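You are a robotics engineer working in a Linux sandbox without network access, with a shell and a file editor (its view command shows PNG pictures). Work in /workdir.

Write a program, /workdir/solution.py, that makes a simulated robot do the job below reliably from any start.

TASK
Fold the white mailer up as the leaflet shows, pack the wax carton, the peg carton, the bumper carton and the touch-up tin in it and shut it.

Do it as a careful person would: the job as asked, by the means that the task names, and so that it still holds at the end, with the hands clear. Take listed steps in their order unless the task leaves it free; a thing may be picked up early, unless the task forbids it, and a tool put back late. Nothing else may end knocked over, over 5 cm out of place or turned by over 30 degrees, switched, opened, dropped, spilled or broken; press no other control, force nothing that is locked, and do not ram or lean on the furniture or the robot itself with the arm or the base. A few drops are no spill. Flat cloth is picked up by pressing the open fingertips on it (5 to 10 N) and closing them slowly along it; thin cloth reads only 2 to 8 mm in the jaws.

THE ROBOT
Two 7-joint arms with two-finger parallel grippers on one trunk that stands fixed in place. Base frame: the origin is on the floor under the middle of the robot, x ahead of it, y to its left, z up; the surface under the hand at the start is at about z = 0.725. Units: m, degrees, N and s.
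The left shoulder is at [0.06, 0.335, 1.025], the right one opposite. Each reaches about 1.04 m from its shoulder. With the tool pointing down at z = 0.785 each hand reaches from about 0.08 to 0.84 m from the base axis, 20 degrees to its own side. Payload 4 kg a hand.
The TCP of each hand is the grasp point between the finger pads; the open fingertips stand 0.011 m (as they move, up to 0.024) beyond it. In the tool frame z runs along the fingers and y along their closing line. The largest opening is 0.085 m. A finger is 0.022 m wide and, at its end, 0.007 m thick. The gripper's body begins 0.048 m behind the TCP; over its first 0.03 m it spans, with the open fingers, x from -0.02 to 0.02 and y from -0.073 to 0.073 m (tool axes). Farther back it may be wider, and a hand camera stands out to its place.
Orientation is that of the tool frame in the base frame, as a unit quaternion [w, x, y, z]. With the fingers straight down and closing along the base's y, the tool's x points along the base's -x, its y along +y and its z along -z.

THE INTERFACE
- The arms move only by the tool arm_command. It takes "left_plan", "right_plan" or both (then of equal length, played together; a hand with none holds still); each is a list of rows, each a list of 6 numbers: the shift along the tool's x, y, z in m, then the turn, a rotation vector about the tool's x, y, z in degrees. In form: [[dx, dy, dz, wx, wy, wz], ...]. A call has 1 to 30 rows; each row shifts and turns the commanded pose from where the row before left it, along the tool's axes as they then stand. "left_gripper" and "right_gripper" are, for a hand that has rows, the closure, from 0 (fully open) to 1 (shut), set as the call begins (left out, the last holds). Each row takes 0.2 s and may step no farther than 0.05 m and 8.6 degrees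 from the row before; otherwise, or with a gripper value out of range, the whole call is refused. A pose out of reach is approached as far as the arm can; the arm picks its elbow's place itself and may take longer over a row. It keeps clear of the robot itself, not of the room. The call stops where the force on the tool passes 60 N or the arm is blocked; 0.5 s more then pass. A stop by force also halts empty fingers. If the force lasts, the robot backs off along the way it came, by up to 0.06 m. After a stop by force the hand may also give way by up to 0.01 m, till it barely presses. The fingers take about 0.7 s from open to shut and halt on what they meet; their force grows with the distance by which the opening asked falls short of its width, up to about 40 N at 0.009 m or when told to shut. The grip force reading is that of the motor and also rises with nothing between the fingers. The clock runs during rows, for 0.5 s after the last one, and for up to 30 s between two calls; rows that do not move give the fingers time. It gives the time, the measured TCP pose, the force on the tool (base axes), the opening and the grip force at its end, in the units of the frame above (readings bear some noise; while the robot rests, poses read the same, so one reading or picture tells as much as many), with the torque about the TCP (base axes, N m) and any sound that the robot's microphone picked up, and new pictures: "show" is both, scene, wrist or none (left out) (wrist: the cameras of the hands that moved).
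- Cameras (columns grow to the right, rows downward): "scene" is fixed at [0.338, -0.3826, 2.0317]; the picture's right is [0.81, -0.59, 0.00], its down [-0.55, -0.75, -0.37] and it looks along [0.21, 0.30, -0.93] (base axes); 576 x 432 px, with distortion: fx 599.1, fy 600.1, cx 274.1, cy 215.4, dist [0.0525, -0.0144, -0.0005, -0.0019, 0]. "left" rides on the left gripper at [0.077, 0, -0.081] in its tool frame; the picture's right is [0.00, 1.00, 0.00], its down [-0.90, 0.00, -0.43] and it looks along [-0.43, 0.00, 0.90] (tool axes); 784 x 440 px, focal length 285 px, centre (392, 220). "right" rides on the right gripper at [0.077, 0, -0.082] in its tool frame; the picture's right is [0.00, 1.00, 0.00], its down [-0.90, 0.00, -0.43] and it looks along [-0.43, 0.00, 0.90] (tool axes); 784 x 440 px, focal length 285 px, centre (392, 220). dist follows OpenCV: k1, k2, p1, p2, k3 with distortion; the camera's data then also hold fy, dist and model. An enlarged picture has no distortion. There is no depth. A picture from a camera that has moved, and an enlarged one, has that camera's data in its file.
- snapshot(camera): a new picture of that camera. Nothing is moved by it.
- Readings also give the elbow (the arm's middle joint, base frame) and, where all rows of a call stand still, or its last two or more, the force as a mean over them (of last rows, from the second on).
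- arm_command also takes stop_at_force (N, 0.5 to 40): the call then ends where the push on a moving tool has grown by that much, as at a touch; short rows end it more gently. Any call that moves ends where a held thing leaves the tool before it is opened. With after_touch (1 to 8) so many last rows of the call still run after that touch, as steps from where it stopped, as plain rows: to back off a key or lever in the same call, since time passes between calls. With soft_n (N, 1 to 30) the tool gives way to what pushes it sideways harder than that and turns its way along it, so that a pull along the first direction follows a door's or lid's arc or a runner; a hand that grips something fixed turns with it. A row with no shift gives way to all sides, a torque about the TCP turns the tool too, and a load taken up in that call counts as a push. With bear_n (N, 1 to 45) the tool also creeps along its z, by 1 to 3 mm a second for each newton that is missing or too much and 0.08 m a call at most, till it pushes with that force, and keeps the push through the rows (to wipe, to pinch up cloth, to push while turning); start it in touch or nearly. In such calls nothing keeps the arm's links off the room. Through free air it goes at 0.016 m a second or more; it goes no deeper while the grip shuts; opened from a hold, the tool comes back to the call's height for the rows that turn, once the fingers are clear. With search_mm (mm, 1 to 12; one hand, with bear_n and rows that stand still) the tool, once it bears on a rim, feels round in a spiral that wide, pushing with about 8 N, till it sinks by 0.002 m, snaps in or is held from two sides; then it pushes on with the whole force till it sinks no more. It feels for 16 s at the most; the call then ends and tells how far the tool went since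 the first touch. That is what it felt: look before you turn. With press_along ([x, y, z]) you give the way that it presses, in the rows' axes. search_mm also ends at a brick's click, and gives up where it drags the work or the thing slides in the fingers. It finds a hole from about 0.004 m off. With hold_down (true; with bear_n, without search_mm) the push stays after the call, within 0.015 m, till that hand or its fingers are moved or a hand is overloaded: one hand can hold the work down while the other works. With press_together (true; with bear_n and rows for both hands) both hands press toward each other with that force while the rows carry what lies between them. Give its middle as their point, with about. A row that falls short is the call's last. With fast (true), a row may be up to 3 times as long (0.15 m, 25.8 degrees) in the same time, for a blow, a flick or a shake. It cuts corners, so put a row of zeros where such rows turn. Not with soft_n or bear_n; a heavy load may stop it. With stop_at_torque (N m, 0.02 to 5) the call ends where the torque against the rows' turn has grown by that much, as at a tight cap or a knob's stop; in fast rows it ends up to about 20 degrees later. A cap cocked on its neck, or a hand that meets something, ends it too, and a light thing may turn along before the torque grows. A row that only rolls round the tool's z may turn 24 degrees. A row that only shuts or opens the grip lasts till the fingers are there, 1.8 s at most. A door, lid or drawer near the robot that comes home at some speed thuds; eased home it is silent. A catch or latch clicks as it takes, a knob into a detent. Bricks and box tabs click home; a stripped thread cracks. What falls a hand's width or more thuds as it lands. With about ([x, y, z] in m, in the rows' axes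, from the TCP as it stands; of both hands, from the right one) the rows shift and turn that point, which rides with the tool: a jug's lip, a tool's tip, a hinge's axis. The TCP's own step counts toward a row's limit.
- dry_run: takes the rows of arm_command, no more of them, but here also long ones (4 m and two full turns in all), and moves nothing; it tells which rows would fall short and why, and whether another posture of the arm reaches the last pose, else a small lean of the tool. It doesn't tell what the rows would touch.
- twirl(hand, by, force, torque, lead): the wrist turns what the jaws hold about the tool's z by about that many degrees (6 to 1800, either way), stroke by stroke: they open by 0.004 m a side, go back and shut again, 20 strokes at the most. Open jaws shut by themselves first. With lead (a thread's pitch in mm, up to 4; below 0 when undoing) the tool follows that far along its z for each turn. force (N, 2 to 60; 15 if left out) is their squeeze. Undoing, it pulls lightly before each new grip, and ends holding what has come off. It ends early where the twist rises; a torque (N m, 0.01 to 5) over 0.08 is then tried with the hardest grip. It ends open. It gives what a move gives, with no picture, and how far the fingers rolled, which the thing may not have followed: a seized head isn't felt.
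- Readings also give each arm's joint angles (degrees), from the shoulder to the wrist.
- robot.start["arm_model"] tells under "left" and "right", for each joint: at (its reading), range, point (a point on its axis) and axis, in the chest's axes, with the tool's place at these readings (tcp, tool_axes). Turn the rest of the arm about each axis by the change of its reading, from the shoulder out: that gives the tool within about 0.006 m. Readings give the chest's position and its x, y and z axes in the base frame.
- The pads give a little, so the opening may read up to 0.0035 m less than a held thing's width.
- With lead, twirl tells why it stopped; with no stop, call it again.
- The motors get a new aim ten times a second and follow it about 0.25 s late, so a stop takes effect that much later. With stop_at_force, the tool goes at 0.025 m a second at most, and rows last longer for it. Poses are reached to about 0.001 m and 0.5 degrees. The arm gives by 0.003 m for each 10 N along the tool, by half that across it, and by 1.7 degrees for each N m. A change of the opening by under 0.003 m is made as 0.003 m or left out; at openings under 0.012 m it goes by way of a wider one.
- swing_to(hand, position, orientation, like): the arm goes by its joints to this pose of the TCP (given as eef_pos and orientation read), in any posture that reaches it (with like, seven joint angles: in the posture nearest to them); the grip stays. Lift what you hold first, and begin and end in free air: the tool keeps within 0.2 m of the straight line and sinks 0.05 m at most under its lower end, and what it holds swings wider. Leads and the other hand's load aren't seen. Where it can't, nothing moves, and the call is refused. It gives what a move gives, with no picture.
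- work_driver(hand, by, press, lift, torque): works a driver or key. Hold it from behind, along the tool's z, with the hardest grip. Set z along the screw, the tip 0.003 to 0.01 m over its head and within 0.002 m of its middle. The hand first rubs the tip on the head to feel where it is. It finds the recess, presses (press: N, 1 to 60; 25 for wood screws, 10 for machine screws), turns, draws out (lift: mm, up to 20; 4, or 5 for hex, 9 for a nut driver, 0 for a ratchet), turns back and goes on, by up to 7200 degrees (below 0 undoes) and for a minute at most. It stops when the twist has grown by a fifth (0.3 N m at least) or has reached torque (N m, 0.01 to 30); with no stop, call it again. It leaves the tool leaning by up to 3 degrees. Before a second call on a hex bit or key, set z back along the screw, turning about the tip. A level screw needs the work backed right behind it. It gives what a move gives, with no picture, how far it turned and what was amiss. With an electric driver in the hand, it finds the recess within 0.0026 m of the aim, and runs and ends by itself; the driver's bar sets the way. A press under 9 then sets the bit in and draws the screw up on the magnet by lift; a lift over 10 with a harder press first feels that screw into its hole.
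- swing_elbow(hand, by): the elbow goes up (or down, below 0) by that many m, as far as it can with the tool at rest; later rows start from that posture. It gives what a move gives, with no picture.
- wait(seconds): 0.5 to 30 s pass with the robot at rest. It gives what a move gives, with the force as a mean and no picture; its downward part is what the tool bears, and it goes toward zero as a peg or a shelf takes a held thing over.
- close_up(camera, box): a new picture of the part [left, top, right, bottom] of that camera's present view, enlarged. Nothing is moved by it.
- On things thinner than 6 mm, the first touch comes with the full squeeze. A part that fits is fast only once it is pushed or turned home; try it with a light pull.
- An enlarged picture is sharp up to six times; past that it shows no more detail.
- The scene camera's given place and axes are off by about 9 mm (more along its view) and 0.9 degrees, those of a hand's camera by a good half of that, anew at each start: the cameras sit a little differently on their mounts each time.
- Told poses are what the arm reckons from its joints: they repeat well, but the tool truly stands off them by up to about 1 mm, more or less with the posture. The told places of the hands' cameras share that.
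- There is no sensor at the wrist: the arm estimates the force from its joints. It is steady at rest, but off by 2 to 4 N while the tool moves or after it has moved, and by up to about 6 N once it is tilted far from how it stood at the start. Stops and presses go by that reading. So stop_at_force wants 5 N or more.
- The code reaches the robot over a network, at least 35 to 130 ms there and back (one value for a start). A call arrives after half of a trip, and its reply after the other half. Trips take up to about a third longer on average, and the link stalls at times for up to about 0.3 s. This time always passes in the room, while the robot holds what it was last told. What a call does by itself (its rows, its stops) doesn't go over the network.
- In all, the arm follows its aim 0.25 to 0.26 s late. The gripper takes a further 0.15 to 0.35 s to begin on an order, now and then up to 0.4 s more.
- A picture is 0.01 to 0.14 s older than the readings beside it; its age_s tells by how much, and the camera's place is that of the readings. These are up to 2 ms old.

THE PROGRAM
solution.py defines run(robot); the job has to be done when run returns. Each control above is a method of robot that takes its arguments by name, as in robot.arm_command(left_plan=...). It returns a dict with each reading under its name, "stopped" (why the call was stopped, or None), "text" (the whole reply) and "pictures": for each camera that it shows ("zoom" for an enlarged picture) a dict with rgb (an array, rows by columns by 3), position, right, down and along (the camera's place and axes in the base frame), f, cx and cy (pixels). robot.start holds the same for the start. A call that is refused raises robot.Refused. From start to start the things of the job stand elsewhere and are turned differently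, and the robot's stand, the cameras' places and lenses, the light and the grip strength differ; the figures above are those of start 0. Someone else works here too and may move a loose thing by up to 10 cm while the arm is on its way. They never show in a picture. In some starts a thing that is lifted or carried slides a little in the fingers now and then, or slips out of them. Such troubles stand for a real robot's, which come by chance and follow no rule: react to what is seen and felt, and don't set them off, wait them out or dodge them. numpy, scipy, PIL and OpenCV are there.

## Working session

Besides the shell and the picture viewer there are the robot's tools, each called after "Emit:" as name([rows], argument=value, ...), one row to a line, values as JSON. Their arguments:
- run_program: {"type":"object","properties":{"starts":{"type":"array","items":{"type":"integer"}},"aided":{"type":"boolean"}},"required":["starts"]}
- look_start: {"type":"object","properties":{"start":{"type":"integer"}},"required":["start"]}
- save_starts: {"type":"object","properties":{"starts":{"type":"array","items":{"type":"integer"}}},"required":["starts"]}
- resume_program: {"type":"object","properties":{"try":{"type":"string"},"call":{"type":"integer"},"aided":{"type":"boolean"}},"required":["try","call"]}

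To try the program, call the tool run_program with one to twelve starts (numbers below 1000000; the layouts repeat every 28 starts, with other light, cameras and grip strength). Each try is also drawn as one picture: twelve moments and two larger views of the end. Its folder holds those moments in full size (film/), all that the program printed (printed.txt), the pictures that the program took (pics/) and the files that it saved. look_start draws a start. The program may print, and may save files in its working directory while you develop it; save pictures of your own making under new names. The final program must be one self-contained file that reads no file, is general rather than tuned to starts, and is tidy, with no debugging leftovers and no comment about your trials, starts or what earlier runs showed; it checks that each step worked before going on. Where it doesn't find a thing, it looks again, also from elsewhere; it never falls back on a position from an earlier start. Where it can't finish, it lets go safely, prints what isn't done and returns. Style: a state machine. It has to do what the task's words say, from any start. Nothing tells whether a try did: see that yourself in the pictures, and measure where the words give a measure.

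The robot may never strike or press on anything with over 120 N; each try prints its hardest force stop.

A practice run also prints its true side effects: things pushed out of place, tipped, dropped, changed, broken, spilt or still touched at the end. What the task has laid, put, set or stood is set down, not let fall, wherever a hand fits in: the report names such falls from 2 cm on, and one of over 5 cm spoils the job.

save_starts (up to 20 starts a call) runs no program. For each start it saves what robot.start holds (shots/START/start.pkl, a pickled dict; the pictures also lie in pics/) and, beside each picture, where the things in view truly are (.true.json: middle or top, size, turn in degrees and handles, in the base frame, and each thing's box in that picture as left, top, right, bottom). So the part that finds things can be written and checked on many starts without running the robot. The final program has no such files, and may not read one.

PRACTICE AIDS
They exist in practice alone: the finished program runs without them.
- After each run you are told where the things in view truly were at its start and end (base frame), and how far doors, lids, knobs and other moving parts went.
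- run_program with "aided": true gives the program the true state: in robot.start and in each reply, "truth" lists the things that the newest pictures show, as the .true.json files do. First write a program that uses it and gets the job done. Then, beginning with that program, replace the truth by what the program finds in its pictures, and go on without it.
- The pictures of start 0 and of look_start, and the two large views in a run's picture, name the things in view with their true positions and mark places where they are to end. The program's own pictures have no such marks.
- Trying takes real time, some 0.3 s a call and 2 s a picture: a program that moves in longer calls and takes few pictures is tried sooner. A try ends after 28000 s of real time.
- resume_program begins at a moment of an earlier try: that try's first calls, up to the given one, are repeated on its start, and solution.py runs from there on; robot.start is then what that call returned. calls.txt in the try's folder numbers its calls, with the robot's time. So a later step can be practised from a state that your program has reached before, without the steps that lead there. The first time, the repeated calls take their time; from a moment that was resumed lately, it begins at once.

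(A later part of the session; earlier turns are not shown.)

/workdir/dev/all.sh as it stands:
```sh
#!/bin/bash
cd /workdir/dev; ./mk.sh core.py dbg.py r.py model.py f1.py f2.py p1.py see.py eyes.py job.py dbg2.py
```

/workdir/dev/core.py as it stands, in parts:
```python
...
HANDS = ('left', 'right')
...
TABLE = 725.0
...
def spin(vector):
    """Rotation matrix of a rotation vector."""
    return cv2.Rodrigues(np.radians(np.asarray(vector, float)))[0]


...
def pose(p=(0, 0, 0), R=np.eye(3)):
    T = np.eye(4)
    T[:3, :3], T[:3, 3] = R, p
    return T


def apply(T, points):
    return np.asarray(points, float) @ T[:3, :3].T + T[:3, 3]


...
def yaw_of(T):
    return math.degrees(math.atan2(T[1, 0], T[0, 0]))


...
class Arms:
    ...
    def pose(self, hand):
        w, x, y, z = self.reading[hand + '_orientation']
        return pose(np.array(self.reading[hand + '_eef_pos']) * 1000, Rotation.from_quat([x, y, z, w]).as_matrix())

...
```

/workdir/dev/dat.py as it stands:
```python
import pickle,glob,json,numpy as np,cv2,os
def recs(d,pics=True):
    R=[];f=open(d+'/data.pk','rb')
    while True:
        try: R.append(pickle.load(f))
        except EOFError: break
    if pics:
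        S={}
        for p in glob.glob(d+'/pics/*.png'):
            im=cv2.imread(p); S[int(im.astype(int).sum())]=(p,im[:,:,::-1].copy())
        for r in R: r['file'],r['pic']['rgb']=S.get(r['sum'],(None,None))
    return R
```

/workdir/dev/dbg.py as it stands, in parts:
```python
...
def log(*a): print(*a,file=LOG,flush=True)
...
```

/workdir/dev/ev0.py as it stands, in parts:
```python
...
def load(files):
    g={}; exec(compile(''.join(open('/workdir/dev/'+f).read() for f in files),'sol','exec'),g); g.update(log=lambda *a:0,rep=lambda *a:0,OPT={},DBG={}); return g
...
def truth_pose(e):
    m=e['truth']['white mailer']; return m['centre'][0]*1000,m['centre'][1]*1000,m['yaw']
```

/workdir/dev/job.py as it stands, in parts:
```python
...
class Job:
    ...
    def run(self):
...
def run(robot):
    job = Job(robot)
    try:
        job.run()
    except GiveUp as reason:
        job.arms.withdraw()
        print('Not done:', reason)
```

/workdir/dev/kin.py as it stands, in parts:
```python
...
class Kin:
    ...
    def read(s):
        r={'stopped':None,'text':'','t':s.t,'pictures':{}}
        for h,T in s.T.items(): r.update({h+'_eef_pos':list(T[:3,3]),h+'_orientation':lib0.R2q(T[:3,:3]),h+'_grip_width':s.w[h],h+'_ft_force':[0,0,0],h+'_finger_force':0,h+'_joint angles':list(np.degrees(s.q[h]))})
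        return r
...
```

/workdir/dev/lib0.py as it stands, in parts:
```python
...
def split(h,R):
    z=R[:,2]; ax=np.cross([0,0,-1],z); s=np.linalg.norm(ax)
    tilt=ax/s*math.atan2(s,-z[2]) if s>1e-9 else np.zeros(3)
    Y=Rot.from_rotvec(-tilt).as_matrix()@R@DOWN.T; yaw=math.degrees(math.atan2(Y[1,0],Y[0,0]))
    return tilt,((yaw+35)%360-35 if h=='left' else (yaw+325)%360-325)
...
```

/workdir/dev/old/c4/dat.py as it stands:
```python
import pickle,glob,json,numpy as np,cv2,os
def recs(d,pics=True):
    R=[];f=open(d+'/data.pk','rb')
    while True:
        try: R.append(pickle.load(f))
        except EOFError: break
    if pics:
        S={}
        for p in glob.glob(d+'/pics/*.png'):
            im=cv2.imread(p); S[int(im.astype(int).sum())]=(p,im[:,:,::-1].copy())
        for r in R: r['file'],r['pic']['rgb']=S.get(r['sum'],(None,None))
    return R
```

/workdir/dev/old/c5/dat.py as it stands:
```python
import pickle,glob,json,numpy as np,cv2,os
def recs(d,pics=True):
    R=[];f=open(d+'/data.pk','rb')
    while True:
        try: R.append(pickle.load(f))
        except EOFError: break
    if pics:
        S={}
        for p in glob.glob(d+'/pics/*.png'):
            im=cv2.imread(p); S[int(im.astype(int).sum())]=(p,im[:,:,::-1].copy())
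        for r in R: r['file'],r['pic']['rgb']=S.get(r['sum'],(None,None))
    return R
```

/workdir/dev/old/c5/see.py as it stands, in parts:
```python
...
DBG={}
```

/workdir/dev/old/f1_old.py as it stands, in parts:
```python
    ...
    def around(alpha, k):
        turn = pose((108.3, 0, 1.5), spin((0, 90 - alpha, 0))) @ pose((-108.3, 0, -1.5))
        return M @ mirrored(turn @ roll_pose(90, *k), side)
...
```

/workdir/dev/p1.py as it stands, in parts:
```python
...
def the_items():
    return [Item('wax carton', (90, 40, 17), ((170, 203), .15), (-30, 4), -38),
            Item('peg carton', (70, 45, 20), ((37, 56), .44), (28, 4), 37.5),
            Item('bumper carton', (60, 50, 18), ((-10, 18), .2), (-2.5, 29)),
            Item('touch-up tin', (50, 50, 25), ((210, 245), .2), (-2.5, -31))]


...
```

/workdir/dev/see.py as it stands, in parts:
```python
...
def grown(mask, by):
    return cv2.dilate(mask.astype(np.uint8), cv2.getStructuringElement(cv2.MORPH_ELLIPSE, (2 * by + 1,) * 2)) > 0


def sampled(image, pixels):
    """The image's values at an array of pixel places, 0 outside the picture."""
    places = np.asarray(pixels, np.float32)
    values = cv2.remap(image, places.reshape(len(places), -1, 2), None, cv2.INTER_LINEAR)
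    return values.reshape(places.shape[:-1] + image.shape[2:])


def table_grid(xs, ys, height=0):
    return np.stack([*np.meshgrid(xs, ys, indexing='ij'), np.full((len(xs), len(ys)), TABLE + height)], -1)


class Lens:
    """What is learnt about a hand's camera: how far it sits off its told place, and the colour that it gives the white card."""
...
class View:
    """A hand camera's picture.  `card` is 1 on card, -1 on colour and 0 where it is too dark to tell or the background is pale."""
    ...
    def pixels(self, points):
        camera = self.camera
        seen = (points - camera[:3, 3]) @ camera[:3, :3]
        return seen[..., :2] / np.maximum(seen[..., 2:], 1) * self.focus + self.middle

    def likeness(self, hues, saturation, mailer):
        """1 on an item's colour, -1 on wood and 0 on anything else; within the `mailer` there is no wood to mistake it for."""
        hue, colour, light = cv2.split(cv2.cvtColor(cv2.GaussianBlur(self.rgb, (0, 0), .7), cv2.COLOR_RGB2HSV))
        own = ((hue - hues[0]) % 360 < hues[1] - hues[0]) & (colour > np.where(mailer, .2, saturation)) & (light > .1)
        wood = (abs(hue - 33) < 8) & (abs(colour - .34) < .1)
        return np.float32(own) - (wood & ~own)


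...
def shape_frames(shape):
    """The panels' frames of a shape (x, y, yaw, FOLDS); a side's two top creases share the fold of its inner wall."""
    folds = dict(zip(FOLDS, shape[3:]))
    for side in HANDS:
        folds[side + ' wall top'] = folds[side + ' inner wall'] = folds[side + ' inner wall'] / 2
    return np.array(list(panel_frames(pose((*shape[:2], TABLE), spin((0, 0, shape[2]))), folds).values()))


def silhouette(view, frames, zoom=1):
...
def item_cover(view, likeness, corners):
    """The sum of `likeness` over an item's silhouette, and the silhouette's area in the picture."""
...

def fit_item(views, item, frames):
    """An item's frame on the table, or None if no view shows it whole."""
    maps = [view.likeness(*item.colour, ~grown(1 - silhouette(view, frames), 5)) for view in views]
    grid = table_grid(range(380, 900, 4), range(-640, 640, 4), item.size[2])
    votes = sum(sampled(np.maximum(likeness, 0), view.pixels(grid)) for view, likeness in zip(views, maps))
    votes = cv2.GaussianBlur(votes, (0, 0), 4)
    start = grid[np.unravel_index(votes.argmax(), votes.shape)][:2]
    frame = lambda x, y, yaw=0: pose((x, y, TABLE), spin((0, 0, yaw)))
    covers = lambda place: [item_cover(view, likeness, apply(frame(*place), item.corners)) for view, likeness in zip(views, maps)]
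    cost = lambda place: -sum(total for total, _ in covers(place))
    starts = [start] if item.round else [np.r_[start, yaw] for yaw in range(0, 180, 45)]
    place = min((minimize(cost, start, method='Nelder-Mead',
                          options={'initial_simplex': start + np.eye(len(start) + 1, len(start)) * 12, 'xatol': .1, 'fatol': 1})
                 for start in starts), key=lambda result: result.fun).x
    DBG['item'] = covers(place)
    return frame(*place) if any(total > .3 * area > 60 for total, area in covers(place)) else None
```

```bash
cd /workdir/runs; head -24 050_start58/log.txt | cut -c1-170; for r in 050_start57 050_start60; do echo; echo $r; grep -v "^  [0-9]" $r/log.txt | cut -c1-150; done
```

```text
== find the mailer and the four things 1
   swing left [-45.6, 27.6, -36.5, 103.2, -36.8, 61.7, 128.3]
   swing right [-45.7, 25.4, -35.1, 105.9, -39.1, 60.9, 129.1]
45 SURVEY 548.9 -69.0 -117.7 q0.90/0 | true 550 -70 -118 wax(814,140,136) peg(495,252,133) bum(776,-393,71) tou(532,-357,0)
== set aside the peg carton 1
!! TROUBLE the peg carton is no longer where it was
== get on (the peg carton is no longer where it was) 1
   swing left [-45.3, 27.6, -36.2, 103.1, -36.8, 61.9, 128.1]
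   swing right [-46.4, 25.7, -35.8, 106.0, -39.0, 60.7, 129.3]
103 LOOK 549.0 -68.7 -117.7 q0.88/1 | true 550 -70 -118
== set aside the peg carton 2
!! TROUBLE the peg carton is no longer where it was
== get on (the peg carton is no longer where it was) 2
   swing left [-45.8, 28.0, -37.0, 102.9, -36.2, 61.9, 127.6]
   swing right [-46.5, 25.7, -36.1, 105.9, -38.8, 60.7, 129.0]
159 LOOK 549.0 -68.9 -117.7 q0.88/1 | true 550 -70 -118
== set aside the peg carton 3
!! TROUBLE the peg carton is no longer where it was
== get on (the peg carton is no longer where it was) 3
   swing left [-45.8, 27.6, -36.8, 103.3, -36.8, 61.5, 128.1]
   swing right [-46.5, 25.6, -36.0, 106.2, -39.0, 60.4, 129.1]
214 LOOK 549.2 -68.8 -117.7 q0.88/1 | true 550 -70 -118
== set aside the peg carton 4
!! TROUBLE the peg carton is no longer where it was

050_start57
== find the mailer and the four things 1
   swing left [-47.6, 28.4, -39.7, 103.2, -35.1, 60.6, 126.6]
   swing right [-46.1, 25.6, -35.8, 105.8, -38.7, 60.8, 128.8]
29 SURVEY 584.0 -87.9 -73.0 q0.93/0 | true 584 -89 -73 wax(866,289,-155) peg(567,381,-83) bum(772,-267,-5) tou(580,-433,0)
== set aside the wax carton 1
54 FIND wax(750,291,180)
== set aside the bumper carton 1
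58 FIND bum(773,-322,-9)
!! TROUBLE the bumper carton has been moved
== get on (the bumper carton has been moved) 1
78 LOOK 583.7 -87.7 -73.0 q0.95/1 | true 584 -89 -73
== slide the blank to the work place 1
100 LOOK 510.1 -12.2 -89.1 q0.97/2 | true 511 -13 -89
== slide the blank to the work place 2
125 LOOK 503.6 -2.3 -90.8 q0.96/1 | true 504 -3 -91
== lift the lid's wing 1
157 LOOK 503.5 -2.1 -90.7 q0.95/1 RLW=43 | true 504 -3 -91
== raise the back wall 1
206 LOOK 504.0 -0.7 -89.7 q0.89/1 BW=83 L=-21 LBE=-39 RBE=-39 RLW=6 | true 504 -2 -90
== raise the front wall 1
STOP stopped in row 4 (left hand): the held thing left the tool; the commanded pose i
   swing left [-9.0, 23.3, 14.6, 104.1, -53.5, 77.1, 143.6]
260 LOOK 505.3 -0.0 -91.4 q0.85/1 FW=86 LFE=-37 LIW=-4 RFE=-37 | true 506 -1 -91
== fold the right ears in 1
302 LOOK 505.1 -0.1 -91.3 q0.85/1 FW=82 RFE=83 RBE=83 | true 506 -1 -91
== fold the left ears in 1
345 LOOK 504.7 0.0 -91.4 q0.83/1 BW=74 LFE=83 LBE=80 | true 506 -1 -91
== lift the right side 1
378 LOOK 504.2 0.4 -91.4 q0.82/1 ROW=41 | true 505 -1 -91
== lift the left side 1
412 LOOK 504.4 -0.1 -91.4 q0.73/1 LOW=40 LIW=0 | true 505 -1 -91
== stand the front wall upright 1
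434 LOOK 505.9 0.2 -91.1 q0.86/1 FW=87 | true 506 -1 -91
== roll the left side in 1
512 LOOK 505.0 1.0 -91.3 q0.80/1 BW=91 LFE=75 LBE=90 LOW=90 LIW=180 | true 506 0 -91 LFE=90
== roll the right side in 1
STOP stopped in row 6 (right hand): the held thing left the tool; the commanded pose 
STOP stopped in row 3 (right hand): the held thing left the tool; the commanded pose 
585 LOOK 507.8 -0.9 -90.7 q0.79/1 LFE=83 RFE=90 RBE=90 ROW=90 RIW=180 | true 509 -1 -91 LFE=90
== pack the wax carton 1
625 LOOK 507.8 3.6 -90.8 q0.80/2 RFE=85 | true 509 3 -91 LFE=90 wax@(-64,6,-91)
== pack the peg carton 1
670 LOOK 508.0 1.9 -90.7 q0.80/1 | true 509 1 -91 LFE=90 peg@(69,6,92)
== pack the bumper carton 1
MISS right [2.4 0.3]
707 LOOK 507.8 1.9 -90.8 q0.77/1 | true 509 1 -91 LFE=90 TRUE peg[0.512, -0.062, 0.738]178.0 bum@(-6,30,89)
== pack the touch-up tin 1
740 LOOK 507.9 1.9 -90.8 q0.78/1 | true 509 1 -91 LFE=90 tou@(-1,-28,91)
== fold the left lid wing 1
797 LOOK 513.9 1.2 -90.5 q0.80/2 FW=91 L=-12 LLW=90 | true 515 0 -91 LFE=90 wax@(-63,5,-89)
== fold the right lid wing 1
858 LOOK 520.3 4.6 -90.4 q0.77/2 RLW=90 | true 521 4 -91 LFE=90 wax@(-63,5,-89) peg@(67,4,67) bum@(-3,28,88) tou@(0,-31,90)
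== fold the tuck flap 1
909 LOOK 521.9 7.6 -89.8 q0.78/1 TF=59 LBE=72 | true 523 7 -90 LFE=90 TRUE peg[0.526, -0.056, 0.738]179.0
== shut the lid once 1
== shut the lid 1
STOP stopped in row 3 (left hand): the held thing left the tool; the commanded pose i
STOP stopped in row 3 (left hand): the held thing left the tool; the commanded pose i
970 LOOK 525.5 8.1 -89.6 q0.80/1 L=90 TF=90 | true 526 8 -90 LFE=90 LBE=90 TRUE peg[0.53, -0.055, 0.738]179.0
END 1 troubles, state None

050_start60
== find the mailer and the four things 1
   swing left [-45.6, 27.3, -36.4, 103.4, -37.1, 61.7, 128.4]
   swing right [-46.4, 25.5, -35.7, 106.2, -39.1, 60.6, 129.3]
30 SURVEY 553.0 -58.7 -97.9 q0.94/0 | true 554 -59 -98 wax(682,275,37) peg(845,191,-162) bum(618,-350,97) tou(728,-305,0)
== set aside the bumper carton 1
56 FIND bum(629,-362,180)
== set aside the wax carton 1
60 FIND wax(640,318,32)
!! TROUBLE the wax carton has been moved
== get on (the wax carton has been moved) 1
80 LOOK 553.0 -59.0 -97.8 q0.93/1 | true 554 -59 -98
== set aside the wax carton 2
101 FIND wax(645,361,-0)
== set aside the peg carton 1
122 FIND peg(750,290,180)
== slide the blank to the work place 1
142 LOOK 511.0 -8.4 -92.3 q0.95/2 | true 511 -9 -92
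== slide the blank to the work place 2
166 LOOK 504.2 -1.7 -91.3 q0.96/1 | true 505 -2 -91
== lift the lid's wing 1
199 LOOK 504.3 -1.8 -91.2 q0.95/1 RLW=42 | true 505 -2 -91
== raise the back wall 1
249 LOOK 505.2 -0.9 -90.5 q0.86/1 BW=83 L=-20 LBE=-39 RBE=-39 RLW=6 | true 506 -1 -90
== raise the front wall 1
STOP stopped in row 3 (left hand): the held thing left the tool; the commanded pose i
   swing left [-13.8, 22.7, 8.1, 104.4, -52.0, 74.7, 142.3]
304 LOOK 506.7 -0.3 -92.8 q0.84/1 FW=87 LFE=-38 RFE=-39 | true 507 -1 -93
== fold the right ears in 1
349 LOOK 506.4 -0.6 -92.7 q0.85/1 FW=82 TF=3 RFE=83 RBE=82 RIW=-3 | true 507 -1 -93
== fold the left ears in 1
393 LOOK 506.2 -0.3 -92.8 q0.86/1 BW=74 LFE=83 LBE=79 | true 507 -1 -93
== lift the right side 1
427 LOOK 505.9 0.1 -92.8 q0.85/1 ROW=43 | true 507 -1 -93
== lift the left side 1
460 LOOK 505.6 -0.0 -92.8 q0.84/1 LOW=41 | true 507 -1 -93
== stand the front wall upright 1
484 LOOK 506.3 0.2 -92.4 q0.88/1 FW=88 RIW=1 | true 507 0 -92
== roll the left side in 1
STOP stopped in row 6 (left hand): the held thing left the tool; the commanded pose i
555 LOOK 508.2 -0.4 -91.9 q0.76/1 BW=91 LFE=90 LBE=90 LOW=89 LIW=180 ROW=40 | true 509 -1 -92
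== roll the right side in 1
STOP stopped in row 6 (right hand): the held thing left the tool; the commanded pose 
624 LOOK 508.9 -1.8 -92.0 q0.77/1 RFE=90 RBE=90 ROW=91 RIW=180 | true 510 -2 -92
== pack the wax carton 1
664 LOOK 509.3 1.3 -92.2 q0.77/1 LFE=72 LBE=72 | true 510 1 -92 LFE=90 wax@(-58,7,102)
== pack the peg carton 1
705 LOOK 509.2 -0.9 -92.1 q0.76/1 LFE=83 LBE=81 RFE=83 | true 510 -1 -92 LFE=90 RFE=90 TRUE wax[0.516, 0.064, 0.736]179.0 peg@(67,7,-86)
== pack the bumper carton 1
741 LOOK 509.2 -0.9 -92.1 q0.78/1 LBE=75 | true 510 -1 -92 LFE=90 TRUE peg[0.511, -0.064, 0.738]176.0 bum@(-3,30,-91)
== pack the touch-up tin 1
778 LOOK 509.3 -1.0 -92.0 q0.77/1 | true 510 -1 -92 LFE=90 TRUE wax[0.516, 0.064, 0.736]179.0 peg@(73,4,-105) TRUE peg[0.511, -0.065, 0.738]177.0 tou@
== fold the left lid wing 1
833 LOOK 514.4 -2.5 -92.1 q0.80/2 L=-13 LBE=81 LLW=90 | true 515 -2 -92 LFE=90 TRUE wax[0.521, 0.063, 0.736]179.0 peg@(79,4,-93) TRUE peg[0.516, -0.06
== fold the right lid wing 1
896 LOOK 520.0 -2.9 -92.3 q0.79/2 LBE=74 RLW=91 | true 521 -3 -92 LFE=90 wax@(-57,6,82) TRUE wax[0.527, 0.062, 0.736]179.0 peg@(79,5,-90) TRUE peg[0.5
== fold the tuck flap 1
948 LOOK 522.9 -2.5 -92.8 q0.73/1 FW=91 TF=60 | true 524 -3 -93 LFE=90 TRUE peg[0.524, -0.066, 0.738]176.0
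== shut the lid once 1
== shut the lid 1
1005 LOOK 522.9 -2.9 -92.6 q0.87/1 L=90 TF=90 | true 524 -3 -92 LFE=90 TRUE peg[0.524, -0.066, 0.738]176.0
END 1 troubles, state None
```

```bash
cd /workdir/dev; cat > ds.py <<'E'
"""Collect the recorded pictures of runs into /tmp/ds/RUN.pk: a list of events (tag, t, pictures, truth)."""
import sys,pickle,os
from dat import *
os.makedirs('/tmp/ds',exist_ok=True)
def events(d):
    E=[]; f=open(d+'/states.pk','rb')
    for r in recs(d):
        if not E or E[-1]['id']!=r['tag']:
            w=r['tag'].split(); E.append(dict(id=r['tag'],tag=' '.join([w[0]]+w[2:]),t=r['t'],pics=[],truth={}))
            try: E[-1]['state']=pickle.load(f)
            except EOFError: pass
        E[-1]['truth'].update({t['name']:t for t in r['truth'] or []})
        if r['pic']['rgb'] is not None: E[-1]['pics'].append(dict(r['pic'],hand=r['camera'],file=r['file'],tool=r['tool'][r['camera']]))
    return E
if __name__=='__main__':
    for n in sys.argv[1:]:
        E=events('/workdir/runs/'+n); pickle.dump(E,open(f"/tmp/ds/{n}.pk",'wb')); print(n,len(E),' '.join(e['tag'][0]+str(len(e['pics'])) for e in E))
E
python3 ds.py 050_start58 050_start57 050_start60; cat > ev8.py <<'E'
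from ev1 import *
def lenses(e):
    L={h:Lens() for h in HANDS}
    for h in HANDS: L[h].mount[:],L[h].white[:]=e['state']['lenses'][h]
    return L
def views(e): L=lenses(e); return [View(p,L[p['hand']]) for p in e['pics']]
def like(v,it,e):
    l=v.likeness(*it.colour,~grown(1-silhouette(v,shape_frames(e['state']['shape'])),5)); return np.uint8(np.dstack([l*127+128]*3))
if __name__=='__main__':
    it=the_items()[1]; e=run('050_start58')[1]; v=views(e)[0]
    hsv=cv2.cvtColor(cv2.GaussianBlur(v.rgb,(0,0),.7),cv2.COLOR_RGB2HSV); c=v.pixels(apply(e['state']['items'][1],np.array([[0,0,20],[20,10,20],[20,-10,20],[-25,10,20],[-25,-10,20],[0,60,0],[0,-60,0],[70,0,0]])))
    np.set_printoptions(precision=2); print(sampled(hsv,c),v.lens.white)
    top=np.hstack([e['pics'][0]['rgb'][40:260,240:540],like(v,it,e)[40:260,240:540]])
    e=run('050_start60')[-5]; V=views(e)
    low=np.vstack([np.hstack([p['rgb'][40:220,320:470] for p in e['pics']]),np.hstack([like(v,it,e)[40:220,320:470] for v in V]),np.hstack([like(v,the_items()[0],e)[40:220,320:470] for v in V])])
    cv2.imwrite('/tmp/a.png',cv2.resize(np.vstack([top,low]),None,fx=1.5,fy=1.5)[...,::-1])
E
python3 ev8.py
```

```text
050_start58 19 s10 f1 f11 l4 f1 f11 l4 f1 f11 l4 f1 f11 l4 f1 f11 l4 f1 f11 l4
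050_start57 35 s10 f1 f1 f1 f1 f1 l4 l4 l4 l4 l4 l4 l4 l4 l4 l4 l4 l4 l4 f1 f1 l4 f1 f1 l4 f1 f1 l4 f1 f1 l4 l4 l4 l4 l4
050_start60 41 s10 f1 f1 f1 f1 f1 l4 f1 f1 f1 f1 f1 f1 l4 l4 l4 l4 l4 l4 l4 l4 l4 l4 l4 l4 f1 f1 l4 f1 f1 l4 f1 f1 l4 f1 f1 l4 l4 l4 l4 l4
[[43.56  0.85  0.79]
 [41.39  0.65  0.82]
 [35.    0.03  0.84]
 [43.38  0.82  0.82]
 [41.16  0.03  0.76]
 [33.99  0.37  0.71]
 [33.44  0.35  0.71]
 [34.76  0.32  0.74]] [180.69 184.47 182.78]
```

View /tmp/a.png

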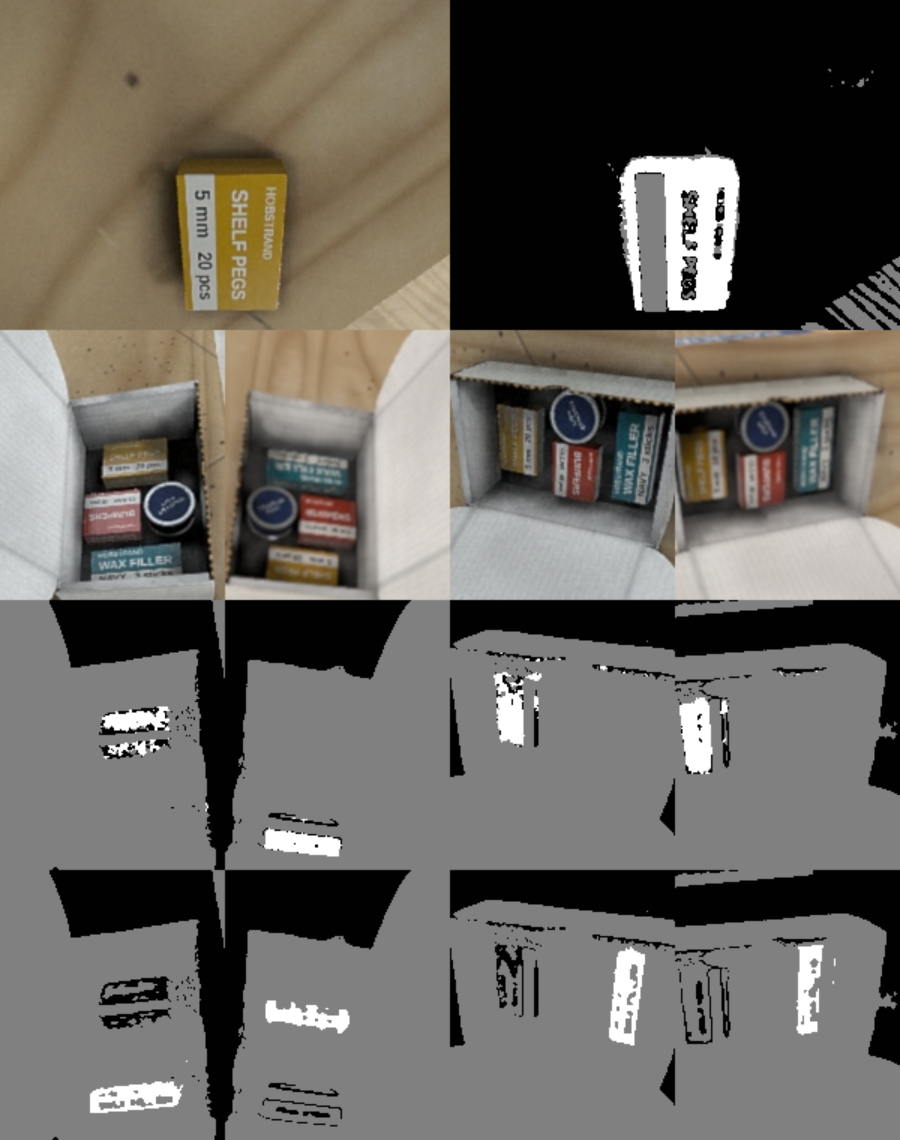

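```bash
cd /workdir/dev; python3 - <<'E'
s=open('see.py').read()
s=s.replace('''        own = ((hue - hues[0]) % 360 < hues[1] - hues[0]) & (colour > np.where(mailer, .2, saturation)) & (light > .1)
        wood = (abs(hue - 33) < 8) & (abs(colour - .34) < .1)
        return np.float32(own) - (wood & ~own)''','''        own = ((hue - hues[0]) % 360 < hues[1] - hues[0]) & (colour > np.where(mailer, .15, saturation)) & (light > .1)
        wood = (abs(hue - 33) < 8) & (abs(colour - .34) < .1)
        return np.float32(own) - (wood & ~own & ~mailer)''')
a=s.index('def fit_item(')
s=s[:a]+'''def fit_item(views, item, frames):
    """An item's frame on the table, or None if no view shows it.  It is a patch of its colour with none of that around it."""
    maps = [view.likeness(*item.colour, ~grown(1 - silhouette(view, frames), 5)) for view in views]
    grid = table_grid(range(380, 900, 4), range(-640, 640, 4), item.size[2])
    votes = sum(sampled(np.maximum(likeness, 0), view.pixels(grid)) for view, likeness in zip(views, maps))
    votes = cv2.GaussianBlur(votes, (0, 0), 4) - 1.5 * cv2.GaussianBlur(votes, (0, 0), 12)
    frame = lambda x, y, yaw=0: pose((x, y, TABLE), spin((0, 0, yaw)))

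    def covers(place, scale=1):
        corners = apply(frame(*place), item.corners * (scale, scale, 1))
        return np.array([item_cover(view, likeness, corners) for view, likeness in zip(views, maps)]).T

    for _ in range(3):
        peak = grid[np.unravel_index(votes.argmax(), votes.shape)]
        votes[np.linalg.norm(grid - peak, axis=-1) < 60] = -np.inf
        starts = [peak[:2]] if item.round else [np.r_[peak[:2], yaw] for yaw in range(0, 180, 45)]
        place = min((minimize(lambda place: -covers(place)[0].sum(), start, method='Nelder-Mead',
                              options={'initial_simplex': start + np.eye(len(start) + 1, len(start)) * 12, 'xatol': .1, 'fatol': 1})
                     for start in starts), key=lambda result: result.fun).x
        (own, area), (around, _) = covers(place), covers(place, 1.5)
        DBG['item'] = list(zip(own, area)); DBG['peaks'] = DBG.get('peaks', []) + [(peak[:2], (own / (area + 1)).max().round(2), (around.sum() / own.sum()).round(2))]
        if any((own > .3 * area) & (area > 200)) and around.sum() < 1.25 * own.sum():
            return frame(*place)
    return None
'''
open('see.py','w').write(s)
E
cat > ev9.py <<'E'
from ev8 import *
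items=the_items()
for n in sys.argv[1:]:
    E=run(n); print('\n'+n); truth={}
    for i,e in enumerate(E):
        truth.update(e['truth']); sh=e['state']['shape']
        if i==0: bias=sh[:2]-truth_pose(e)[:2]
        if e['tag']=='look' and (not E[i-1]['tag'].startswith('find') and i<len(E)-5 or i==len(E)-1): continue
        V=views(e); o=[]
        for it in items:
            if e['tag'].startswith('find') and it.name not in e['tag']: continue
            DBG['peaks']=[]; F=fit_item(V,it,shape_frames(sh)); t=truth[it.name]
            if F is None or len(DBG['peaks'])>1: o.append(f"{it.name[:3]} {F is not None} {DBG['peaks']}"); continue
            d=F[:2,3]-np.array(t['centre'][:2])*1000-bias[:2]; w=0 if it.round else (yaw_of(F)-t['yaw']+90)%180-90
            if max(abs(d))>3.5 or abs(w)>3.5 or DBG['peaks'][0][1]<.45 or DBG['peaks'][0][2]>1.05: o.append(f"{it.name[:3]} {d[0]:.0f},{d[1]:.0f},{w:.0f} {DBG['peaks'][0][1]:.2f} {DBG['peaks'][0][2]:.2f}")
        if o: print(f"[{i}{e['tag'][0]}",*o,end='] ')
E
python3 ev9.py 050_start58 050_start57 >/tmp/o1 2>&1 & python3 ev9.py 050_start60 > /tmp/o2 2>&1; wait; cat /tmp/o1 /tmp/o2
```

```text
050_start58

050_start57
[27l bum 0,-0,-2 0.77 1.09] [30l peg 1,-0,-1 0.60 1.06 bum 1,-0,-1 0.75 1.10] [31l bum 1,-0,-1 0.75 1.10] [32l bum -0,-0,-1 0.72 1.10] [33l peg 2,-1,-4 0.55 1.03 bum 0,-1,-2 0.77 1.10] 
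050_start60
[27l wax 3,-5,9 0.59 1.02] [30l wax 3,-8,-10 0.58 1.02] [33l wax 3,-4,1 0.60 1.03 peg 2,-2,6 0.59 1.04 bum 1,-2,-0 0.76 1.11] [36l wax 2,-8,-9 0.60 1.03 bum 1,-1,-2 0.77 1.12] [37l wax 2,-8,-9 0.63 1.03 bum 1,0,-2 0.76 1.12] [38l wax 2,-8,-10 0.59 1.02 bum 1,-0,-3 0.73 1.12] [39l wax 2,-8,-8 0.61 1.02 bum 1,-1,-2 0.74 1.12] 
```

```bash
cd /workdir/dev; sed -i 's/around.sum() < 1.25 \* own.sum()/around.sum() < 1.35 * own.sum()/' see.py; ./all.sh; cat > sum.sh <<'E'
#!/bin/bash
# sum.sh RUNNUMBER : the notable lines of each try
for d in /workdir/runs/$1_*; do echo "--- $(basename $d): $(tail -1 $d/log.txt | cut -c1-100) $(cat $d/printed.txt | cut -c1-120)"; grep -E "^!!|^== .* [2-9]$|latch|^MISS|Error|^STOP" $d/log.txt | grep -v -E "slide the blank|get on|left the tool|^  [0-9]" | cut -c1-150 | head -${2:-10}; done
E
chmod +x sum.sh
```

```text
built
```

Emit:
run_program(starts=[58,61,62,63,64,65,66,67,69,70,72,73], aided=true)

```text
start 58: the program ran to its end; ended at 377 s after 225 calls; force stops 0; side effects: none; picture: runs/051_start58/film.png
truly, at the start (base frame, m): white mailer middle [0.55, -0.07, 0.726], turned -118.0 degrees; wax carton middle [0.815, 0.138, 0.733], turned 136.0 degrees; white mailer inside top [0.554, -0.072, 0.728], turned -118.0 degrees; peg carton middle [0.497, 0.251, 0.735], turned 133.0 degrees; bumper carton middle [0.776, -0.394, 0.734], turned 71.0 degrees; touch-up tin middle [0.533, -0.356, 0.737], turned -3.0 degrees; white mailer right inner wall middle [0.449, -0.262, 0.726], turned to 0.0 degrees (shut 90.0, open 0.0); white mailer right back ear middle [0.575, -0.236, 0.726], turned to 0.0 degrees (shut 90.0, open 0.0); white mailer right wall top middle [0.466, -0.229, 0.726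], turned to 0.0 degrees (shut 90.0, open 0.0); white mailer right outer wall middle [0.484, -0.196, 0.726], turned to 0.0 degrees (shut 90.0, open 0.0); white mailer right lid wing middle [0.67, -0.272, 0.726], turned to 0.0 degrees (shut 90.0, open 0.0); white mailer left front ear middle [0.525, 0.096, 0.726], turned to -0.0 degrees (shut 90.0, open 0.0); white mailer front wall middle [0.462, -0.023, 0.726], turned to 0.0 degrees (shut 90.0, open 0.0); white mailer right front ear middle [0.399, -0.143, 0.726], turned to -0.0 degrees (shut 90.0, open 0.0); white mailer left outer wall middle [0.617, 0.056, 0.726], turned to 0.0 degrees (shut 90.0, open 0.0); white mailer back wall middle [0.639, -0.117, 0.726], turned to -0.0 degrees (shut 90.0, open 0.0)
truly, at the end (base frame, m): white mailer middle [0.55, -0.07, 0.726], turned -118.0 degrees; wax carton middle [0.815, 0.138, 0.733], turned 136.0 degrees; white mailer inside top [0.554, -0.072, 0.728], turned -118.0 degrees; peg carton middle [0.497, 0.251, 0.735], turned 133.0 degrees; bumper carton middle [0.776, -0.394, 0.734], turned 71.0 degrees; touch-up tin middle [0.533, -0.356, 0.737], turned -3.0 degrees; white mailer right front ear middle [0.399, -0.143, 0.726], turned to -0.0 degrees (shut 90.0, open 0.0); white mailer right outer wall middle [0.484, -0.196, 0.726], turned to 0.0 degrees (shut 90.0, open 0.0); white mailer left front ear middle [0.525, 0.096, 0.726], turned to -0.0 degrees (shut 90.0, open 0.0); white mailer front wall middle [0.462, -0.023, 0.726], turned to 0.0 degrees (shut 90.0, open 0.0); white mailer right wall top middle [0.466, -0.229, 0.726], turned to 0.0 degrees (shut 90.0, open 0.0); white mailer right inner wall middle [0.449, -0.262, 0.726], turned to 0.0 degrees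 (shut 90.0, open 0.0); white mailer right back ear middle [0.575, -0.236, 0.726], turned to 0.0 degrees (shut 90.0, open 0.0); white mailer left outer wall middle [0.617, 0.056, 0.726], turned to 0.0 degrees (shut 90.0, open 0.0); white mailer left wall top middle [0.634, 0.089, 0.726], turned to 0.0 degrees (shut 90.0, open 0.0); white mailer back wall middle [0.639, -0.117, 0.726], turned to -0.0 degrees (shut 90.0, open 0.0)
truly, parts that move: white mailer right inner wall turns from 90 (shut) to 0 (open) degrees: 0 at the start, 0 to 0 on the way, 0 at the end; white mailer right back ear turns from 90 (shut) to 0 (open) degrees: 0 at the start, 0 to 0 on the way, 0 at the end; white mailer right wall top turns from 90 (shut) to 0 (open) degrees: 0 at the start, 0 to 0 on the way, 0 at the end; white mailer right outer wall turns from 90 (shut) to 0 (open) degrees: 0 at the start, 0 to 0 on the way, 0 at the end; white mailer right lid wing turns from 90 (shut) to 0 (open) degrees: 0 at the start, 0 to 0 on the way, 0 at the end; white mailer left front ear turns from 90 (shut) to 0 (open) degrees: -0 at the start, -0 to -0 on the way, -0 at the end; white mailer front wall turns from 90 (shut) to 0 (open) degrees: 0 at the start, 0 to 0 on the way, 0 at the end; white mailer right front ear turns from 90 (shut) to 0 (open) degrees: -0 at the start, -0 to -0 on the way, -0 at the end
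solution.py:1143: RuntimeWarning: invalid value encountered in scalar divide
  DBG['item'] = list(zip(own, area)); DBG['peaks'] = DBG.get('peaks', []) + [(peak[:2], (own / (area + 1)).max().round(2), (around.sum() / own.sum()).round(2))]
solution.py:1143: RuntimeWarning: divide by zero encountered in scalar divide
  DBG['item'] = list(zip(own, area)); DBG['peaks'] = DBG.get('peaks', []) + [(peak[:2], (own / (area + 1)).max().round(2), (around.sum() / own.sum()).round(2))]
Not done: could not set aside the peg carton

start 61: the program ran to its end; ended at 926 s after 477 calls; force stops 0; side effects: none; picture: runs/051_start61/film.png
truly, at the start (base frame, m): white mailer middle [0.554, 0.044, 0.726], turned -121.0 degrees; wax carton middle [0.478, 0.37, 0.733], turned 64.0 degrees; white mailer inside top [0.558, 0.042, 0.728], turned -121.0 degrees; peg carton middle [0.76, 0.302, 0.735], turned 134.0 degrees; bumper carton middle [0.624, -0.257, 0.734], turned 109.0 degrees; touch-up tin middle [0.654, -0.401, 0.737], turned -160.0 degrees; white mailer front wall middle [0.468, 0.095, 0.726], turned to 0.0 degrees (shut 90.0, open 0.0); white mailer right inner wall middle [0.444, -0.142, 0.726], turned to 0.0 degrees (shut 90.0, open 0.0); white mailer right wall top middle [0.463, -0.111, 0.726], turned to 0.0 degrees (shut 90.0, open 0.0); white mailer right outer wall middle [0.482, -0.078, 0.726], turned to 0.0 degrees (shut 90.0, open 0.0); white mailer left front ear middle [0.537, 0.211, 0.726], turned to -0.0 degrees (shut 90.0, open 0.0); white mailer right front ear middle [0.4, -0.021, 0.726], turned to -0.0 degrees (shut 90.0, open 0.0); white mailer right back ear middle [0.571, -0.122, 0.726], turned to 0.0 degrees (shut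 90.0, open 0.0); white mailer left outer wall middle [0.627, 0.167, 0.726], turned to 0.0 degrees (shut 90.0, open 0.0); white mailer left wall top middle [0.646, 0.199, 0.726], turned to 0.0 degrees (shut 90.0, open 0.0); white mailer right lid wing middle [0.664, -0.163, 0.726], turned to 0.0 degrees (shut 90.0, open 0.0)
truly, at the end (base frame, m): white mailer left wall top middle [0.52, 0.11, 0.794], turned to 90.7 degrees (shut 90.0, open 0.0); white mailer right wall top middle [0.514, -0.1, 0.794], turned to 92.3 degrees (shut 90.0, open 0.0); white mailer lid middle [0.517, 0.005, 0.792], turned to 90.9 degrees (shut 90.0, open 0.0); white mailer left lid wing middle [0.52, 0.102, 0.767], turned to 90.2 degrees (shut 90.0, open 0.0); white mailer right lid wing middle [0.514, -0.092, 0.767], turned to 90.1 degrees (shut 90.0, open 0.0); white mailer left outer wall middle [0.52, 0.114, 0.761], turned to 89.6 degrees (shut 90.0, open 0.0); white mailer left inner wall middle [0.52, 0.106, 0.761], turned to 88.7 degrees (shut 90.0, open 0.0); white mailer right outer wall middle [0.514, -0.103, 0.761], turned to 89.6 degrees (shut 90.0, open 0.0); white mailer right inner wall middle [0.514, -0.096, 0.761], turned to 87.1 degrees (shut 90.0, open 0.0); white mailer front wall middle [0.45, 0.007, 0.76], turned to 89.2 degrees (shut 90.0, open 0.0); white mailer tuck flap middle [0.453, 0.007, 0.759], turned to 88.7 degrees (shut 90.0, open 0.0); white mailer back wall middle [0.583, 0.003, 0.761], turned to 91.1 degrees (shut 90.0, open 0.0)
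truly, parts that move: white mailer front wall turns from 90 (shut) to 0 (open) degrees: 0 at the start, 0 to 161 on the way, 89.2 at the end; white mailer right inner wall turns from 90 (shut) to 0 (open) degrees: 0 at the start, 0 to 107.7 on the way, 87.1 at the end; white mailer right wall top turns from 90 (shut) to 0 (open) degrees: 0 at the start, -0.1 to 99 on the way, 92.3 at the end; white mailer right outer wall turns from 90 (shut) to 0 (open) degrees: 0 at the start, -0.2 to 90.4 on the way, 89.6 at the end; white mailer left front ear turns from 90 (shut) to 0 (open) degrees: -0 at the start, -76.9 to 158.2 on the way, 89.6 at the end; white mailer right front ear turns from 90 (shut) to 0 (open) degrees: -0 at the start, -76.9 to 159.6 on the way, 89.6 at the end; white mailer right back ear turns from 90 (shut) to 0 (open) degrees: 0 at the start, -50.7 to 155.7 on the way, 89.6 at the end; white mailer left outer wall turns from 90 (shut) to 0 (open) degrees: 0 at the start, -0.8 to 90.3 on the way, 89.6 at the end
solution.py:1143: RuntimeWarning: divide by zero encountered in scalar divide
  DBG['item'] = list(zip(own, area)); DBG['peaks'] = DBG.get('peaks', []) + [(peak[:2], (own / (area + 1)).max().round(2), (around.sum() / own.sum()).round(2))]
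solution.py:1143: RuntimeWarning: invalid value encountered in scalar divide
  DBG['item'] = list(zip(own, area)); DBG['peaks'] = DBG.get('peaks', []) + [(peak[:2], (own / (area + 1)).max().round(2), (around.sum() / own.sum()).round(2))]

start 62: the program ran to its end; ended at 984 s after 503 calls; force stops 0; side effects: none; picture: runs/051_start62/film.png
truly, at the start (base frame, m): white mailer middle [0.586, -0.049, 0.726], turned -118.0 degrees; wax carton middle [0.549, 0.254, 0.733], turned 9.0 degrees; white mailer inside top [0.59, -0.05, 0.728], turned -118.0 degrees; peg carton middle [0.828, 0.137, 0.735], turned 161.0 degrees; bumper carton middle [0.584, -0.353, 0.734], turned -154.0 degrees; touch-up tin middle [0.678, -0.388, 0.737], turned -162.0 degrees; white mailer left front ear middle [0.562, 0.117, 0.726], turned to -0.0 degrees (shut 90.0, open 0.0); white mailer left outer wall middle [0.653, 0.077, 0.726], turned to 0.0 degrees (shut 90.0, open 0.0); white mailer front wall middle [0.498, -0.002, 0.726], turned to 0.0 degrees (shut 90.0, open 0.0); white mailer left wall top middle [0.67, 0.111, 0.726], turned to 0.0 degrees (shut 90.0, open 0.0); white mailer left inner wall middle [0.687, 0.143, 0.726], turned to 0.0 degrees (shut 90.0, open 0.0); white mailer right inner wall middle [0.485, -0.24, 0.726], turned to 0.0 degrees (shut 90.0, open 0.0); white mailer right wall top middle [0.503, -0.208, 0.726], turned to 0.0 degrees (shut 90.0, open 0.0); white mailer right back ear middle [0.611, -0.214, 0.726], turned to 0.0 degrees (shut 90.0, open 0.0); white mailer right outer wall middle [0.52, -0.175, 0.726], turned to 0.0 degrees (shut 90.0, open 0.0); white mailer left back ear middle [0.737, 0.025, 0.726], turned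 to 0.0 degrees (shut 90.0, open 0.0)
truly, at the end (base frame, m): white mailer right wall top middle [0.515, -0.107, 0.794], turned to 91.0 degrees (shut 90.0, open 0.0); white mailer left wall top middle [0.519, 0.103, 0.794], turned to 91.3 degrees (shut 90.0, open 0.0); white mailer lid middle [0.518, -0.002, 0.792], turned to 90.9 degrees (shut 90.0, open 0.0); white mailer right lid wing middle [0.515, -0.099, 0.767], turned to 90.1 degrees (shut 90.0, open 0.0); white mailer left lid wing middle [0.519, 0.095, 0.767], turned to 90.2 degrees (shut 90.0, open 0.0); white mailer right outer wall middle [0.515, -0.111, 0.761], turned to 89.6 degrees (shut 90.0, open 0.0); white mailer right inner wall middle [0.515, -0.103, 0.761], turned to 88.4 degrees (shut 90.0, open 0.0); white mailer left outer wall middle [0.52, 0.106, 0.761], turned to 89.6 degrees (shut 90.0, open 0.0); white mailer left inner wall middle [0.519, 0.099, 0.761], turned to 88.0 degrees (shut 90.0, open 0.0); white mailer front wall middle [0.45, -0.001, 0.76], turned to 89.2 degrees (shut 90.0, open 0.0); white mailer tuck flap middle [0.453, -0.001, 0.759], turned to 88.7 degrees (shut 90.0, open 0.0); white mailer back wall middle [0.583, -0.003, 0.761], turned to 91.1 degrees (shut 90.0, open 0.0)
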